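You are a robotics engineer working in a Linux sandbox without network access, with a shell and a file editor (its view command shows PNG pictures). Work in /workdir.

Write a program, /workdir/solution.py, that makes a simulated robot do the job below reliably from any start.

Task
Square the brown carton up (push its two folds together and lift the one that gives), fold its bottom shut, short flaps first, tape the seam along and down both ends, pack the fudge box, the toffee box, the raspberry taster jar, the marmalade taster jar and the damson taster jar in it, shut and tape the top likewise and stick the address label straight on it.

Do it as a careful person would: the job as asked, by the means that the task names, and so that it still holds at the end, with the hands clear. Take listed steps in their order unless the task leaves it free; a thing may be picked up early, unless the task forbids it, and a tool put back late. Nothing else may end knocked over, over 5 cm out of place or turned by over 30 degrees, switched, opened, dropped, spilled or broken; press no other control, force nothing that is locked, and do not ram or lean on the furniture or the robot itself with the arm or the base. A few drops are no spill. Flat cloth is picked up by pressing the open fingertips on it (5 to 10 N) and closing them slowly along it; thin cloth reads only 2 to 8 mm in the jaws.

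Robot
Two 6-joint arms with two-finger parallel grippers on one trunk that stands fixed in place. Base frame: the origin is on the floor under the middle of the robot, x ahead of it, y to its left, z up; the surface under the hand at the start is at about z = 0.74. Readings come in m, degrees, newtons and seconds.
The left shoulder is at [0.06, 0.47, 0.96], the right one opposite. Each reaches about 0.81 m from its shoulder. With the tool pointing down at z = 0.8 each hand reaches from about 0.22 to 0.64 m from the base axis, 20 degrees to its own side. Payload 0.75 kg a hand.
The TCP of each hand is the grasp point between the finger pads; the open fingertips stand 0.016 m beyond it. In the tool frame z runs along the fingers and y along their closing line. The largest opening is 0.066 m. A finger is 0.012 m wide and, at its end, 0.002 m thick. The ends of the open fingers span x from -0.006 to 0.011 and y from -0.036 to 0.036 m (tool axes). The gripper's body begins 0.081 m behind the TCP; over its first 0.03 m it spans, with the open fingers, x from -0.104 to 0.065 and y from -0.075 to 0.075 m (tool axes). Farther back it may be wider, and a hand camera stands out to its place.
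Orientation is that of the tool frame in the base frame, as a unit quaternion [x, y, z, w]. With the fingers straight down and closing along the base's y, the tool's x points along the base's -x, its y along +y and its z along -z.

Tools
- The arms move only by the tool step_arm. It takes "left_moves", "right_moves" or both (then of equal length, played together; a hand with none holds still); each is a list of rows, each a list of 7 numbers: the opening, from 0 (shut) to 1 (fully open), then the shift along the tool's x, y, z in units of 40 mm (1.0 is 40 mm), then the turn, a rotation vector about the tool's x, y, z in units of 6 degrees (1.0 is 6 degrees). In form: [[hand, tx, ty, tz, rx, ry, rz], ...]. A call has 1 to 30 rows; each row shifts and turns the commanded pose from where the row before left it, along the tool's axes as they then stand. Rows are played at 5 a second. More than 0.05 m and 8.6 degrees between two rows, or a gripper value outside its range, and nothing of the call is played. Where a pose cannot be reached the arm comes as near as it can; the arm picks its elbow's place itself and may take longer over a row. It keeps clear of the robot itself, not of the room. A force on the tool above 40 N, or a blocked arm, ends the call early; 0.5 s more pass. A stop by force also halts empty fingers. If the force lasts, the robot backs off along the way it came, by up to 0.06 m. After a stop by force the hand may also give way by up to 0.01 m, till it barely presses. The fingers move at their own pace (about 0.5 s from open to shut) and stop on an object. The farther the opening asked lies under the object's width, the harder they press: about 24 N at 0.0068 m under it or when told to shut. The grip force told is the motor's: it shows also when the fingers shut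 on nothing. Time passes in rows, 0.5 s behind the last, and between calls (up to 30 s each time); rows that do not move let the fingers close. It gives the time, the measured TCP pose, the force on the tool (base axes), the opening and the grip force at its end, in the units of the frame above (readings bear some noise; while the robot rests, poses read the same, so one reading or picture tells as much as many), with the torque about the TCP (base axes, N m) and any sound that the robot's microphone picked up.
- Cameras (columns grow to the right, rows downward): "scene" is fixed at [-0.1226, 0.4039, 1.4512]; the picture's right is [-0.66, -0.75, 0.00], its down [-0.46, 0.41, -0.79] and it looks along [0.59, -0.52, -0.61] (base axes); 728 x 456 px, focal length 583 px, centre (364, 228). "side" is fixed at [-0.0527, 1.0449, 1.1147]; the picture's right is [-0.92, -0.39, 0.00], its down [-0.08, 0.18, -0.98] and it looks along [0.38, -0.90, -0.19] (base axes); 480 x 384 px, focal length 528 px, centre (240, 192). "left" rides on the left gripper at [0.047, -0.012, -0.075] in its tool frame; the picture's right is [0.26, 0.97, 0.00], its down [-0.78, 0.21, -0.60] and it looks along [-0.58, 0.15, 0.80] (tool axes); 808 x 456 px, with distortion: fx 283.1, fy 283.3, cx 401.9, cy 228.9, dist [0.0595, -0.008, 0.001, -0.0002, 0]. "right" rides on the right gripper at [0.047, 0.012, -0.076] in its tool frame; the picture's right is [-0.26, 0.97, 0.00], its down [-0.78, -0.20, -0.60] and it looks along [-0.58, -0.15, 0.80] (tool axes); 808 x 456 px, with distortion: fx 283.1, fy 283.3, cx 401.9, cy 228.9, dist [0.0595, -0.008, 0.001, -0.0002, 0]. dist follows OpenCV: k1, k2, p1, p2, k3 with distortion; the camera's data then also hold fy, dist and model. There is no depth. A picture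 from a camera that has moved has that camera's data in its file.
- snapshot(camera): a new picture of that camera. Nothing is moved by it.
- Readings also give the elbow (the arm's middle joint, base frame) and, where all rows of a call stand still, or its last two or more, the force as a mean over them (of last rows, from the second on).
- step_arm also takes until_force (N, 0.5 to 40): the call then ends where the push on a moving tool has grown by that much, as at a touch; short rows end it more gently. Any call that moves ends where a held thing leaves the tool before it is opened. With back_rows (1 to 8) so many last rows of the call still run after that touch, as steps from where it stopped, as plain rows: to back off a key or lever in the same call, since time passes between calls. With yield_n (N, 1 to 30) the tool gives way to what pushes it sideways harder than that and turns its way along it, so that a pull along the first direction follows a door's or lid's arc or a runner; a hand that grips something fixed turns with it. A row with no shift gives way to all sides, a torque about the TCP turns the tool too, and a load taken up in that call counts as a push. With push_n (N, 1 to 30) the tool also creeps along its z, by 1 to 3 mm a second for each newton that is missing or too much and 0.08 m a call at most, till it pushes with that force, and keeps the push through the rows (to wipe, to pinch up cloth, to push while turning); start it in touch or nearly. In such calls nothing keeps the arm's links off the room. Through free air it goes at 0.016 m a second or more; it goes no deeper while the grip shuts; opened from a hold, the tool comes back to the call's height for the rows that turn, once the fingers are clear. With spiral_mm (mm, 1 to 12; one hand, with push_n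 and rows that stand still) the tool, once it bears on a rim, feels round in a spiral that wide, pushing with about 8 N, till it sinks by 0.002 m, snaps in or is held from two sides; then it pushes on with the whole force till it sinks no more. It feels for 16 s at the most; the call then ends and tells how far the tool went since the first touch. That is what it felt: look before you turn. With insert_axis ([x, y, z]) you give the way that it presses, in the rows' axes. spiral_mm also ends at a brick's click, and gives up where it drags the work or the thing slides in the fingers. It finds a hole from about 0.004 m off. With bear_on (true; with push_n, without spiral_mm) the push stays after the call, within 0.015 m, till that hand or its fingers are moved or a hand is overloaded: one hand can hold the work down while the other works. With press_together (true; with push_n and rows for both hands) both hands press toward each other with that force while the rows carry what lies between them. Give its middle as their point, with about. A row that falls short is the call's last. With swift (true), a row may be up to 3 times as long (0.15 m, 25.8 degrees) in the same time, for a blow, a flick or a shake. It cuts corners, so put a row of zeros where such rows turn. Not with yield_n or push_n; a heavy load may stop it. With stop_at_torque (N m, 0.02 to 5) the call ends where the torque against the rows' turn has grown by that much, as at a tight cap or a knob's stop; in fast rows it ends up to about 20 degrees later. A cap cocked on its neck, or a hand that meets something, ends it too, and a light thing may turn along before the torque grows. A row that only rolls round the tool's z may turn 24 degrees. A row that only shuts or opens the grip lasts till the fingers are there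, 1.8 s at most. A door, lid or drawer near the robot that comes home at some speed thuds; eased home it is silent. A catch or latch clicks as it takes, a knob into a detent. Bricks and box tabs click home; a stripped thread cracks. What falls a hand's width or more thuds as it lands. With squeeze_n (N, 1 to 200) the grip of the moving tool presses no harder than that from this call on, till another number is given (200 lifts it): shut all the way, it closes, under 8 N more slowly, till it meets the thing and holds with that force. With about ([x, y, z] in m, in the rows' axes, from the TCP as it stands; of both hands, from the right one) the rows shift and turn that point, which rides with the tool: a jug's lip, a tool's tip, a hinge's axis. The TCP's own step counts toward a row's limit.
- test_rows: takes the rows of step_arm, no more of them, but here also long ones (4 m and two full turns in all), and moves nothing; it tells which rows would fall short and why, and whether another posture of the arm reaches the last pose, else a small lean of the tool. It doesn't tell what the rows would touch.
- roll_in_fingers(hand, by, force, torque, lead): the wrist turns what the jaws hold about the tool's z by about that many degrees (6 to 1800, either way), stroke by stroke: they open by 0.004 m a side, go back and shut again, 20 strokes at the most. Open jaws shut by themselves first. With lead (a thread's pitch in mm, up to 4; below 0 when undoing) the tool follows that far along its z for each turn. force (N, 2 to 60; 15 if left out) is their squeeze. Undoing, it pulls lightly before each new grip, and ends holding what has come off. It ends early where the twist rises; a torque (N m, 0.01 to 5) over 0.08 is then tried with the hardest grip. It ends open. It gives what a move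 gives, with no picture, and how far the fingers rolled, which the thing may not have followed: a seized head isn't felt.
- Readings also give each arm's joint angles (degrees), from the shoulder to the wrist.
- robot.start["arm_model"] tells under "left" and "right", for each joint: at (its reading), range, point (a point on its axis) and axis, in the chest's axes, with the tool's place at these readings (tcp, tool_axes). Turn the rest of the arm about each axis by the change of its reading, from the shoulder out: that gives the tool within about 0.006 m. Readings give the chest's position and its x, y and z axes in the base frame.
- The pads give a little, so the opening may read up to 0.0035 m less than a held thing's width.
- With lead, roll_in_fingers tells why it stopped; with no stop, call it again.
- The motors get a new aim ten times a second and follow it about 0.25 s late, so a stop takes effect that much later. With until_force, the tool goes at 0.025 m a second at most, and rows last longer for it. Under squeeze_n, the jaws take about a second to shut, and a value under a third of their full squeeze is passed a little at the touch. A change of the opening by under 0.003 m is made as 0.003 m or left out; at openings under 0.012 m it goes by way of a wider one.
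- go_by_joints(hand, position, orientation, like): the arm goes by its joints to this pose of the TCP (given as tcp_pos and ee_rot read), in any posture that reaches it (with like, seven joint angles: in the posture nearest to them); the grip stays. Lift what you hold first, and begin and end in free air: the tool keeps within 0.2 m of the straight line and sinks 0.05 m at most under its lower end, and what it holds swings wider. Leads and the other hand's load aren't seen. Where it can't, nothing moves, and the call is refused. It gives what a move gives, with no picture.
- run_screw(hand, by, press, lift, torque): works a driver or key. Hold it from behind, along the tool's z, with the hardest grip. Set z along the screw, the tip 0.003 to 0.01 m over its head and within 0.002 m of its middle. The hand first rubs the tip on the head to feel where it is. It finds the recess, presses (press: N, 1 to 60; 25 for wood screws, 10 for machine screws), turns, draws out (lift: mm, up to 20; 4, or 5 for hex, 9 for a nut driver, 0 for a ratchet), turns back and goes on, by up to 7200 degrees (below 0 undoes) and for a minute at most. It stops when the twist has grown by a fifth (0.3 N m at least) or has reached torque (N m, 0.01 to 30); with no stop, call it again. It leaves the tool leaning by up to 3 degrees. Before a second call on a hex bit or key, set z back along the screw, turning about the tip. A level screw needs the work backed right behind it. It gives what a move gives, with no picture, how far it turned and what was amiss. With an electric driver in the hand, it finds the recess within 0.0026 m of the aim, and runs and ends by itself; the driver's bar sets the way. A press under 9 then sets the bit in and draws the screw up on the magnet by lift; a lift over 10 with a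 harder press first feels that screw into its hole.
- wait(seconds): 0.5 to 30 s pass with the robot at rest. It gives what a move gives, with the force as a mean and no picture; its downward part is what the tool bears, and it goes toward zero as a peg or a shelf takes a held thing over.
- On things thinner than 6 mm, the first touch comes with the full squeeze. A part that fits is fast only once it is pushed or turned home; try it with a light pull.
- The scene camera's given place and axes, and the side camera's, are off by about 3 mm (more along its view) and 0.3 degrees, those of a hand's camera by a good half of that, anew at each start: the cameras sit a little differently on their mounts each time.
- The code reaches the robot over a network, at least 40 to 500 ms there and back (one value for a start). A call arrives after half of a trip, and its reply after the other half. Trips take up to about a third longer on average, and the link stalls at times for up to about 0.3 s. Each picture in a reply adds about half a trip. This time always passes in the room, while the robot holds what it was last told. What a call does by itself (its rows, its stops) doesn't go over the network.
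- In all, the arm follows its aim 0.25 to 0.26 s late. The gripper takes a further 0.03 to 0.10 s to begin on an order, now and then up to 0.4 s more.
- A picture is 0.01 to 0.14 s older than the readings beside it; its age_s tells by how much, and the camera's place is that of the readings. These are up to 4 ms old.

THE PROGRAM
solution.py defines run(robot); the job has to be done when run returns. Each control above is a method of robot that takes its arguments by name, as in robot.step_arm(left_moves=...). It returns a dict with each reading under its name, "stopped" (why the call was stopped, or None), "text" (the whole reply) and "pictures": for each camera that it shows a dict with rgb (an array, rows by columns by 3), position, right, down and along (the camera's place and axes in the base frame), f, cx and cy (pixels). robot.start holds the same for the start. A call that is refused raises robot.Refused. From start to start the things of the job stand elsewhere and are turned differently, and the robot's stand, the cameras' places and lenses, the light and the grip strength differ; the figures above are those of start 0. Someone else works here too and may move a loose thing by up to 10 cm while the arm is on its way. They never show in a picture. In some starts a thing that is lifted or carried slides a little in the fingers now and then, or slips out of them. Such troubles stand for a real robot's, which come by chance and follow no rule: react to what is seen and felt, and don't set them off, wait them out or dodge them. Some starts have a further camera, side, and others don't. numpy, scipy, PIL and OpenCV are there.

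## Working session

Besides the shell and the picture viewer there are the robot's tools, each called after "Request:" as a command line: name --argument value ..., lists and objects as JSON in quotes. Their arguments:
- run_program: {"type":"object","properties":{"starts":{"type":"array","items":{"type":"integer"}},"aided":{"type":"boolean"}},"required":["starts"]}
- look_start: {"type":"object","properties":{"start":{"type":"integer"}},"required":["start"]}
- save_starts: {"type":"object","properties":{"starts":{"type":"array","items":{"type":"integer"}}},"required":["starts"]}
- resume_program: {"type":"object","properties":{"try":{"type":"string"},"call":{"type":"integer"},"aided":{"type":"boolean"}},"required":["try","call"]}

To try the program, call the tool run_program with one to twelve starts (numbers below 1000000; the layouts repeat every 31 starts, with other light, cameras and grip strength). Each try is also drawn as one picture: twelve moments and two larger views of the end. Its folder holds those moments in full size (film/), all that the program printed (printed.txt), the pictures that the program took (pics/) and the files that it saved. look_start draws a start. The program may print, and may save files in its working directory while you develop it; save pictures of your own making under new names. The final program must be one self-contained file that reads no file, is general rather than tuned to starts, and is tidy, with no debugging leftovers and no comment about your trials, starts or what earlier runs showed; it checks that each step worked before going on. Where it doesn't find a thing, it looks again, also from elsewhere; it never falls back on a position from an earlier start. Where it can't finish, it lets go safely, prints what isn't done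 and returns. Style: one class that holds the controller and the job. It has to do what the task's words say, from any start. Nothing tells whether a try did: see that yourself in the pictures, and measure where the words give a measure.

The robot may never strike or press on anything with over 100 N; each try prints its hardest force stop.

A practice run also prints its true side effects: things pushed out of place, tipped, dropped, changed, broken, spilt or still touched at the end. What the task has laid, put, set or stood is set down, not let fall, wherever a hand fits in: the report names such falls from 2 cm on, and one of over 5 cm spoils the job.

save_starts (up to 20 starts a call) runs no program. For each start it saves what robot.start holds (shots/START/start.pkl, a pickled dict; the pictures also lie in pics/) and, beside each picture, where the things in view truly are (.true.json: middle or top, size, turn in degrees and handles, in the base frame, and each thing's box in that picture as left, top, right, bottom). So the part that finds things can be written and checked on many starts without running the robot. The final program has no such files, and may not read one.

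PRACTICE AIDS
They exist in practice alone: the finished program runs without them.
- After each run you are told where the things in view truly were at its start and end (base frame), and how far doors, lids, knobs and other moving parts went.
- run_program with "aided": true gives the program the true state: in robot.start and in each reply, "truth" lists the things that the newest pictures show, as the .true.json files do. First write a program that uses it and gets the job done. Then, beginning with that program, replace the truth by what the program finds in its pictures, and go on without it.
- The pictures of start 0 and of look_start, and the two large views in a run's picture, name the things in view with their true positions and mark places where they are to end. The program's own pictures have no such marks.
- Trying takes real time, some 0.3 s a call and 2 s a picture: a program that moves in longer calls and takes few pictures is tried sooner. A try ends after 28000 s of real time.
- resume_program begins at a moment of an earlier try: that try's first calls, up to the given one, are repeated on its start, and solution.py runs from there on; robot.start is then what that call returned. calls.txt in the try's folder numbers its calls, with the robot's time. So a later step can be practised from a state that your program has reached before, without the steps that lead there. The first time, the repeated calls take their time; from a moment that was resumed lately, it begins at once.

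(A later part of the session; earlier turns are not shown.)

```bash
cd /workdir && wc -l src/*.py dev/devtail.py && ls runs | tail -5
```

```text
  203 src/a_head.py
  160 src/a_vision.py
   90 src/a_world.py
  216 src/b_ctrl.py
  151 src/c_look.py
  180 src/d_goods.py
  177 src/e_carton.py
   70 src/f_shut.py
  109 src/g_tape.py
   99 src/h_turn.py
   20 src/i_pack.py
   81 src/j_label.py
   67 src/k_main.py
  146 dev/devtail.py
 1769 total
060_start0
061_start0
062_start0
062_start12
062_start15
```

```bash
cd /workdir && cat src/a_head.py src/b_ctrl.py
```

```text
"""Erects a carton, packs it, tapes it shut and labels it with two soft-jointed arms."""
import itertools
import math
from collections import namedtuple

import cv2
import numpy as np
from scipy.optimize import least_squares
from scipy.spatial.distance import cdist
from scipy.spatial.transform import Rotation

X, Y, Z = np.eye(3)
HANDS = ('left', 'right')
OTHER = {'left': 'right', 'right': 'left'}
SIDE = {'left': 1.0, 'right': -1.0}         # sign of y on the hand's own side

# The arm: six joints from the shoulder out.
LOW = np.radians([-170, -100, 5, -170, 10, -170])
HIGH = np.radians([170, 66, 170, 170, 123, 170])
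PLAY = np.radians([0.15, 0.65, 0.48, 0.25, 0.28, 0.28])    # lag that friction leaves in each joint
STIFFNESS = np.array([100.0, 265.0, 240.0, 15.0, 37.0, 10.0])    # N m per radian
UPPER_ARM, FOREARM, WRIST = np.array([0.06, 0.0, 0.3]), 0.3, 0.1997
FLANGE = np.array([[0, 0, 1.0], [0, 1, 0], [-1, 0, 0]])
SPAN, TIP = 0.066, 0.016                    # largest opening; fingertips beyond the TCP

# Usual errors of the joints' readings and of a hand camera's place and axes, and postures that show them.
JOINT_ERROR = np.array([0.015, 0.015, 0.015, 0.04, 0.04, 0.04])
MOUNT_ERROR = np.array([0.0025, 0.0025, 0.0025, 0.003, 0.003, 0.003])
SURVEY = [(45, 12, 78, 0, 80, 45), (50, 5, 80, -15, 100, 30), (45, -25, 120, 0, 55, 65), (30, 10, 85, 45, 40, 95),
          (-10, -10, 110, 40, 35, 115), (-10, 20, 70, 50, 105, 65), (-15, -10, 120, 45, 105, -20),
          (0, -25, 120, 20, 90, -35), (-10, -30, 120, 5, 65, -55)]
REST = (15, -15, 100, 0, 85, 15)

TABLE = 0.74
LENGTH, WIDTH, DEPTH, FLAP, BOARD = 0.21, 0.15, 0.101, 0.076, 0.0035      # the carton

# Where it is worked on.
PACKING, TAPING, TAPING_YAW = np.array([0.37, 0.0]), np.array([0.365, -0.095]), 49.0

# Its flaps: the way out, the hinge's distance from the middle and its depth under the rim.
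FLAPS = {'left': (Y, LENGTH / 2, 0.004), 'right': (-Y, LENGTH / 2, 0.004),
         'far': (X, WIDTH / 2, 0.0), 'near': (-X, WIDTH / 2, 0.0)}

# The tape gun in its own frame: x from the handle to the nose, y toward the blade.
ROLLER, HANDLE = np.array([0.141, -0.051, 0.0]), np.array([-0.050, -0.0165, -0.008])
GUN_TILT = 37       # of the fingers toward its nose

# What is packed: its size, the squeeze that it bears, and the places for its kind in the order of filling.
# A place lies along and across the carton; the hand tilts toward its camera and leans along the carton for it.
Good, Slot = namedtuple('Good', 'size squeeze slots'), namedtuple('Slot', 'along across tilt lean')
JAR = Good((0.044, 0.044, 0.042), 18, (Slot(-0.015, 0.044, 20, 0), Slot(-0.015, -0.044, -8, 0), Slot(0.014, 0.0, 5, 0)))
GOODS = {'fudge box': Good((0.085, 0.042, 0.028), 10, (Slot(-0.062, 0.012, 10, -23),)),
         'toffee box': Good((0.075, 0.045, 0.034), 10, (Slot(0.063, 0.014, 10, 23),)),
         'raspberry taster jar': JAR, 'marmalade taster jar': JAR, 'damson taster jar': JAR}
SWINGS = range(-40, 41, 10)                 # of the hand off the label's length
LABEL, FEEDER = (0.114, 0.076), 0.815       # the label's size, and its height where it is taken
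TILTS = (0, 12, 24, 36, 48, -12)    # of the hand, for taking a thing from one spot to another
HOLD, FLOOR = 0.013, -0.092     # the fingertips under a thing's top; the carton's floor under its rim

# A place for the tool: position, axes, opening (None keeps it) and the force it is to exert.
Aim = namedtuple('Aim', 'p R grip push', defaults=(None, (0.0, 0.0, 0.0)))
Block = namedtuple('Block', 'centre R half')
View = namedtuple('View', 'camera rgb lens distortion place position axes clear')
Colour = namedtuple('Colour', 'hue tolerance saturation value')
Model = namedtuple('Model', 'blocks rings spots colour', defaults=((), (), None))
Fit = namedtuple('Fit', 'place yaw edges tint shown')
Grasp = namedtuple('Grasp', 'ease hand aim heading tilt')
EDGE = 0.03     # the slope in a picture's log brightness, a pixel, that counts as half an edge


def unit(v):
    v = np.asarray(v, float)
    return v / np.linalg.norm(v)


def turn(axis, degrees):
    return cv2.Rodrigues(unit(axis) * math.radians(degrees))[0]


def exp(vector):
    return cv2.Rodrigues(np.asarray(vector, float))[0]


def log(R):
    return Rotation.from_matrix(R).as_rotvec()


def frame(z, x=None, y=None):
    """Axes with the given z, and x or y as near as may be to the given one."""
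    z = unit(z)
    if y is not None:
        x = np.cross(y, z)
    x = unit(x - z * np.dot(x, z))
    return np.column_stack([x, np.cross(z, x), z])


def sin(degrees):
    return math.sin(math.radians(degrees))


def cos(degrees):
    return math.cos(math.radians(degrees))


def spin(axis, angle):
    """Rotation about the x, y or z axis (0, 1, 2), in radians."""
    c, s, R = math.cos(angle), math.sin(angle), np.eye(3)
    i, j = (axis + 1) % 3, (axis + 2) % 3
    R[i, i], R[i, j], R[j, i], R[j, j] = c, -s, s, c
    return R


def shoulder(hand):
    return np.array([0.06, 0.47 * SIDE[hand], 0.96])


def linkage(hand, q):
    """TCP, tool axes, and a point on and the direction of each joint's axis."""
    s, base = -SIDE[hand], shoulder(hand)
    waist = spin(2, s * q[0])
    elbow = base + waist @ spin(1, q[1]) @ UPPER_ARM
    forearm = waist @ spin(1, q[1] + q[2] - math.pi / 2)
    wrist = elbow + forearm[:, 0] * FOREARM
    rolled = forearm @ spin(0, s * q[3])
    R = rolled @ spin(1, q[4]) @ spin(0, s * q[5]) @ FLANGE
    points = np.array([base, base, elbow, wrist, wrist, wrist])
    axes = np.array([s * Z, waist[:, 1], waist[:, 1], s * forearm[:, 0], rolled[:, 1], s * R[:, 2]])
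    return wrist + R[:, 2] * WRIST, R, points, axes


def forward(hand, q):
    return linkage(hand, q)[:2]


def inverse(hand, p, R):
    """Joint angles for a tool pose, or None where it is out of reach."""
    s, w = -SIDE[hand], p - R[:, 2] * WRIST - shoulder(hand)
    upper, crank = np.linalg.norm(UPPER_ARM), math.atan2(UPPER_ARM[0], UPPER_ARM[2])
    c = (w @ w - upper ** 2 - FOREARM ** 2) / (2 * upper * FOREARM)
    if abs(c) > 1:
        return None
    bend = math.acos(c)
    lean = math.atan2(math.hypot(w[0], w[1]), w[2]) - math.atan2(FOREARM * math.sin(bend), upper + FOREARM * c)
    heading = math.atan2(w[1], w[0])
    M = (spin(2, heading) @ spin(1, lean + bend - math.pi / 2)).T @ R @ FLANGE.T
    return np.array([s * heading, lean - crank, bend + crank, s * math.atan2(M[1, 0], -M[2, 0]),
                     math.acos(np.clip(M[0, 0], -1, 1)), s * math.atan2(M[0, 1], M[0, 2])])


def leeway(q):
    """Degrees to the nearest joint limit; a stretched elbow and a wrist over the shoulder count as such."""
    if q is None:
        return -90.0
    ahead = UPPER_ARM[0] * math.cos(q[1]) + UPPER_ARM[2] * math.sin(q[1]) + FOREARM * math.sin(q[1] + q[2])
    return math.degrees(min((q - LOW).min(), (HIGH - q).min(), q[2] - 0.45, (ahead - 0.05) / 0.2))


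def shell(x, y, z, pitch=0.014):
    """Points on the faces of a box with the given extents."""
    axes = [np.linspace(a, b, max(2, math.ceil((b - a) / pitch) + 1)) for a, b in (x, y, z)]
    grid = np.stack(np.meshgrid(*axes, indexing='ij'), -1).reshape(-1, 3)
    return grid[((grid == grid.min(0)) | (grid == grid.max(0))).any(1)]


HAND_PARTS = [shell((-0.038, 0.022), (-0.075, 0.075), (-0.100, -0.077), 0.02),      # rail, cameras and wrist
              shell((0.040, 0.066), (-0.030, 0.030), (-0.097, -0.073), 0.03),
              shell((-0.104, -0.060), (-0.022, 0.022), (-0.135, -0.088), 0.025),
              shell((-0.035, 0.035), (-0.035, 0.035), (-0.225, -0.100), 0.036)]


def finger_shapes(width):
    """Points on each finger, in the tool frame."""
    points = []
    for z in np.linspace(TIP, -0.068, 8):
        low, high, thick = (np.interp(-z, [-TIP, 0.02, 0.045], v) for v in
                            ([-0.004, -0.018, -0.028], [0.010, 0.021, 0.028], [0.002, 0.020, 0.027]))
        points += [[x, width / 2 + y, z] for x in (low, high) for y in (0.001, thick)]
    return [np.array(points) * [1, side, 1] for side in (1, -1)]


def gap(points, blocks):
    """Signed distance of each point from the nearest of the blocks."""
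    centre, R, half = map(np.array, zip(*blocks))
    x, y, z = np.moveaxis(np.abs((points - centre[:, None]) @ R) - half[:, None], -1, 0)
    outside = np.sqrt(np.maximum(x, 0) ** 2 + np.maximum(y, 0) ** 2 + np.maximum(z, 0) ** 2)
    return (outside + np.minimum(np.maximum(np.maximum(x, y), z), 0)).min(0)


def between(a, b, t):
    return Aim(a.p + (b.p - a.p) * t, a.R @ exp(log(a.R.T @ b.R) * t), b.grip,
               np.multiply(a.push, 1 - t) + np.multiply(b.push, t))


def shifted(aim, by, **changes):
    return aim._replace(p=aim.p + by, **changes)


GUN = np.vstack([shell((-0.153, -0.03), (-0.03, -0.004), (-0.02, 0.02), 0.02),
                 shell((0.06, 0.153), (-0.063, -0.02), (-0.029, 0.029), 0.02),
                 [[0.032 + 0.055 * cos(a), 0.0075 + 0.055 * sin(a), z] for a in range(0, 360, 20) for z in (-0.029, 0.029)]])
SHAPES = [np.vstack(HAND_PARTS + finger_shapes(SPAN * k / 4)) for k in range(5)]
REACH = np.array([0.5, 0.5, 0.4, 0.2, 0.22, 0.11])      # how far the tool sweeps for a radian of each joint


class Mishap(Exception):
    """A step did not go as it should."""


class Job:
    def __init__(self, robot):
        self.robot, self.reading = robot, robot.start
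        self.offset = {h: np.zeros(6) for h in HANDS}       # true joint angles less their readings
        self.command = {h: self.joints(h) for h in HANDS}   # what the robot holds, as it reads joints
        self.lag = {h: np.zeros(6) for h in HANDS}          # which way each joint moved last
        self.trim = {h: np.zeros(6) for h in HANDS}
        self.aim = {h: Aim(*self.pose(h), 1.0) for h in HANDS}
        self.contact = {h: Z * TIP for h in HANDS}          # where a hand exerts its force, in its own frame
        self.load = {h: np.empty((0, 3)) for h in HANDS}    # points on what a hand carries
        self.blocks = {'table': [slab((-0.5, 1.5), (-1.5, 1.5), (0, TABLE))], 'stand': [slab((-0.6, 0.18), (-0.6, 0.6), (0, 0.83))]}
        self.held = dict.fromkeys(HANDS)
        self.places, self.packed, self.keep_out = {}, [], []
        self.rim, self.yaw, self.flaps = None, 0.0, dict.fromkeys(FLAPS, 0)
        self.random = np.random.default_rng(0)
        self.mount, self.mount_error = {}, {camera: np.zeros(6) for camera in (*HANDS, 'scene')}
        for h in HANDS:
            p, R = forward(h, np.radians(np.delete(robot.start['arm_model'][h]['at'], 2)))
            data = robot.start['pictures'][h]
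            self.mount[h] = R.T @ (data['position'] - p), R.T @ camera_axes(data)

    @staticmethod
    def check(condition, complaint):
        if not condition:
            raise Mishap(complaint)

    # ---------------------------------------------------------------- moving the arms

    def joints(self, hand):
        return np.radians(np.delete(self.reading[hand + '_joint angles'], 2))

    def pose(self, hand):
        """Where the tool truly is."""
        return forward(hand, self.joints(hand) + self.offset[hand])

    def point(self, hand, on_tool):
        p, R = self.pose(hand)
        return p + R @ on_tool

    def behind(self, hand):
        """How far the fingertips, or the working end of what they hold, stay behind their aim."""
        aim, contact = self.aim[hand], self.contact[hand]
        return aim.p + aim.R @ contact - self.point(hand, contact)

    def width(self, hand):
        return self.reading[hand + '_width']

    def solve(self, hand, aim):
        q = inverse(hand, aim.p, aim.R)
        if leeway(q) < -12 or (q < LOW - 0.06).any() or (q > HIGH + 0.05).any():
            raise Mishap(f'the {hand} hand cannot reach {np.round(aim.p, 3)}')
        return q

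    def rows(self, hand, path):
        """Rows for step_arm that lead the joints by their friction and by the force to be exerted."""
        before, rows = self.solve(hand, self.aim[hand]), []
        for aim in path:
            q = self.solve(hand, aim)
            self.lag[hand] = np.clip(self.lag[hand] + (q - before) / 0.003, -1, 1)
            p, R, points, axes = linkage(hand, q)
            torque = np.cross(axes, p + R @ self.contact[hand] - points) @ aim.push
            command = q - self.offset[hand] + self.lag[hand] * PLAY + self.trim[hand] + torque / STIFFNESS
            grip = self.aim[hand].grip if aim.grip is None else aim.grip
            (p0, R0), (p1, R1) = forward(hand, self.command[hand]), forward(hand, command)
            rows.append([grip, *(R0.T @ (p1 - p0) / 0.04), *(np.degrees(log(R0.T @ R1)) / 6)])
            self.command[hand], self.aim[hand], before = command, aim._replace(grip=grip), q
        return np.array(rows)

    def follow(self, paths, **options):
        """Plays a path for each hand given."""
        count = max(map(len, paths.values()))
        rows = {h: self.rows(h, path + path[-1:] * (count - len(path))) for h, path in paths.items()}
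        size = np.max([[np.linalg.norm(r[:, 1:4], axis=1) / 1.2, np.linalg.norm(r[:, 4:], axis=1) / 1.4]
                       for r in rows.values()], axis=(0, 1))
        parts = np.maximum(1, np.ceil(size)).astype(int)
        for h in rows:
            rows[h] = np.array([piece for row, n in zip(rows[h], parts) for piece in self.split(row, n)])
        for first in range(0, parts.sum(), 30):
            moves = {h + '_moves': r[first:first + 30].tolist() for h, r in rows.items()}
            self.reading = self.robot.step_arm(**moves, **options)
            if self.reading['stopped'] or 'commanded pose is now' in self.reading['text']:
                for h in HANDS:
                    self.command[h], self.lag[h], self.trim[h] = self.joints(h), np.zeros(6), np.zeros(6)
                    self.aim[h] = Aim(*self.pose(h), self.aim[h].grip)
                raise Mishap(self.reading['stopped'] or 'a move fell short')

    @staticmethod
    def split(row, count):
        step = exp(np.radians(row[4:]) * 6 / count).T
        return [[row[0], *(np.linalg.matrix_power(step, k) @ row[1:4] / count), *(row[4:] / count)]
                for k in range(count)]

    def move(self, speed=0.15, hold=0, options=None, **aims):
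        """Straight moves through an aim or a list of aims for each hand given, in step with each other."""
        aims = {h: a if isinstance(a, list) else [a] for h, a in aims.items()}
        paths, last = {h: [] for h in aims}, dict(self.aim)
        for k in range(max(map(len, aims.values()))):
            goal = {h: a[min(k, len(a) - 1)] for h, a in aims.items()}
            count = max(math.ceil(max(np.linalg.norm(a.p - last[h].p) * 5 / speed,
                                      np.linalg.norm(log(last[h].R.T @ a.R)) / min(0.13, 0.04 + speed),
                                      np.linalg.norm(np.subtract(a.push, last[h].push)) / 3, 0.5))
                        for h, a in goal.items())
            for h, a in goal.items():
                paths[h] += [between(last[h], a, (i + 1) / count) for i in range(count)]
            last = goal
        return self.follow({h: p + p[-1:] * hold for h, p in paths.items()}, **(options or {}))

    def settle(self, *hands, within=0.0015):
        """Takes out what the joints still lag behind their aim in free air."""
        for _ in range(3):
            late = [h for h in hands if np.linalg.norm(self.behind(h)) > within]
            if not late:
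                return
            for h in late:
                error = self.solve(h, self.aim[h]) - self.joints(h) - self.offset[h]
                error[np.abs(error) < 0.0012] = 0
                same = np.sign(error) * self.lag[h] > 0.5
                self.trim[h] = np.clip(self.trim[h] + 0.8 * error * same, -0.03, 0.03)
                self.lag[h] = np.where(error == 0, self.lag[h], np.sign(error))
            self.follow({h: [self.aim[h]] * 2 for h in late})

    def grip(self, hand, opening, **options):
        self.follow({hand: [self.aim[hand]._replace(grip=opening)] * 3}, **options)

    def body(self, hand, q, opening=1.0):
        """Points on the hand, its load and its arm, and the radius round each."""
        p, R, joints, _ = linkage(hand, q)
        shape = np.vstack([SHAPES[round(opening * 4)], self.load[hand]])
        t = np.linspace(0, 1, 9)[:, None]
        arm = np.vstack([joints[2] + (joints[3] - joints[2]) * t, joints[2] + (joints[1] - joints[2]) * t[:5]])
        return np.vstack([p + shape @ R.T, arm]), np.r_[np.zeros(len(shape)), np.full(len(arm), 0.035)]

    def obstacles(self, *but):
        return [block for name, blocks in self.blocks.items() if name not in (*but, *self.held.values()) for block in blocks]

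    def clearance(self, hand, q, opening=1.0, blocks=None, other=None):
        """Least distance of an arm from the known things and from the other arm at its joints `other`."""
        points, radius = self.body(hand, q, opening)
        least = (gap(points, blocks or self.obstacles()) - radius).min()
        return least if other is None else min(least, self.apart(hand, q, other))

    def apart(self, hand, q, other):
        (points, radius), (theirs, their_radius) = self.body(hand, q), self.body(OTHER[hand], other)
        return (cdist(points[::2], theirs[::2]) - radius[::2, None] - their_radius[::2]).min() - 0.02

    def route(self, hand, goal, other):
        """Joint angles along a way clear of things, found by growing two trees toward each other."""
        start, opening = self.solve(hand, self.aim[hand]), self.aim[hand].grip
        ends = [(q, self.clearance(hand, q, opening, other=other) - 0.003) for q in (start, goal)]

        def free(a, b):
            for t in np.linspace(1, 0, 1 + math.ceil(np.linalg.norm((b - a) * REACH) / 0.015 + 1e-9))[:-1]:
                q = a + (b - a) * t
                need = min(0.025, *(c + 0.1 * np.linalg.norm((q - end) * REACH) for end, c in ends))
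                if leeway(q) < min(0, leeway(start), leeway(goal)) - 2 or self.clearance(hand, q, opening, other=other) < need:
                    return False
            return True

        way, trees = [start, goal] if free(start, goal) else None, ([[start]], [[goal]])
        for attempt in range(1500):
            if way:
                break
            own, far = trees[attempt % 2], trees[1 - attempt % 2]
            branch = own[self.random.integers(len(own))]
            q = np.clip(branch[-1] + self.random.normal(0, 0.05, 6) / REACH + [0, -0.1, 0, 0, 0, 0], LOW, HIGH)
            if leeway(q) >= 0 and free(branch[-1], q):
                own.append(branch + [q])
                near = min(far, key=lambda b: np.linalg.norm((b[-1] - q) * REACH))
                if free(q, near[-1]):
                    way = (own[-1] + near[::-1])[::-1 if attempt % 2 else 1]
        if not way:
            raise Mishap(f'no clear way for the {hand} arm')
        short = [0]
        while short[-1] < len(way) - 1:
            i = short[-1]
            short.append(next(j for j in range(len(way) - 1, i, -1) if j == i + 1 or free(way[i], way[j])))
        path = []
        for a, b in zip(short, short[1:]):
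            step = way[b] - way[a]
            (p0, R0), (p1, R1) = forward(hand, way[a]), forward(hand, way[b])
            count = math.ceil(max(np.linalg.norm(p1 - p0) / 0.04, np.linalg.norm(log(R0.T @ R1)) / 0.125,
                                  np.abs(step).max() / 0.14, 0.5))
            path += [way[a] + step * (k + 1) / count for k in range(count)]
        return path

    def travel(self, **aims):
        """Takes each hand given to its aim through free air; an idle hand that is in the way withdraws."""
        here = {h: self.solve(h, self.aim[h]) for h in HANDS}
        for h in set(HANDS) - set(aims):
            idle = not self.held[h] and not np.any(self.aim[h].push)
            if idle and self.apart(h, here[h], self.solve(OTHER[h], aims[OTHER[h]])) < 0.08:
                aims = {h: self.rest_aim(h), **aims}
        there = {h: self.solve(h, aim) for h, aim in aims.items()}
        ways = {h: self.route(h, q, here[OTHER[h]] if len(aims) == 1 else None) for h, q in there.items()}
        if len(ways) == 2:
            count = max(map(len, ways.values()))
            gaps = [self.apart('left', *(ways[h][min(k, len(ways[h]) - 1)] for h in HANDS)) for k in range(count)]
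            if min(gaps) < min(0.02, gaps[0], gaps[-1]) - 0.005:
                for h in sorted(HANDS, key=lambda h: -self.apart(h, there[h], here[OTHER[h]])):
                    self.play_route({h: self.route(h, there[h], self.solve(OTHER[h], self.aim[OTHER[h]]))}, aims)
                return
        self.play_route(ways, aims)

    def play_route(self, ways, aims):
        for h in ways:
            self.trim[h] = np.zeros(6)
        self.follow({h: [Aim(*forward(h, q), aims[h].grip) for q in way] + [aims[h]] for h, way in ways.items()})

    @staticmethod
    def rest_aim(hand):
        return Aim(*forward(hand, np.radians(REST)), 1.0)
```

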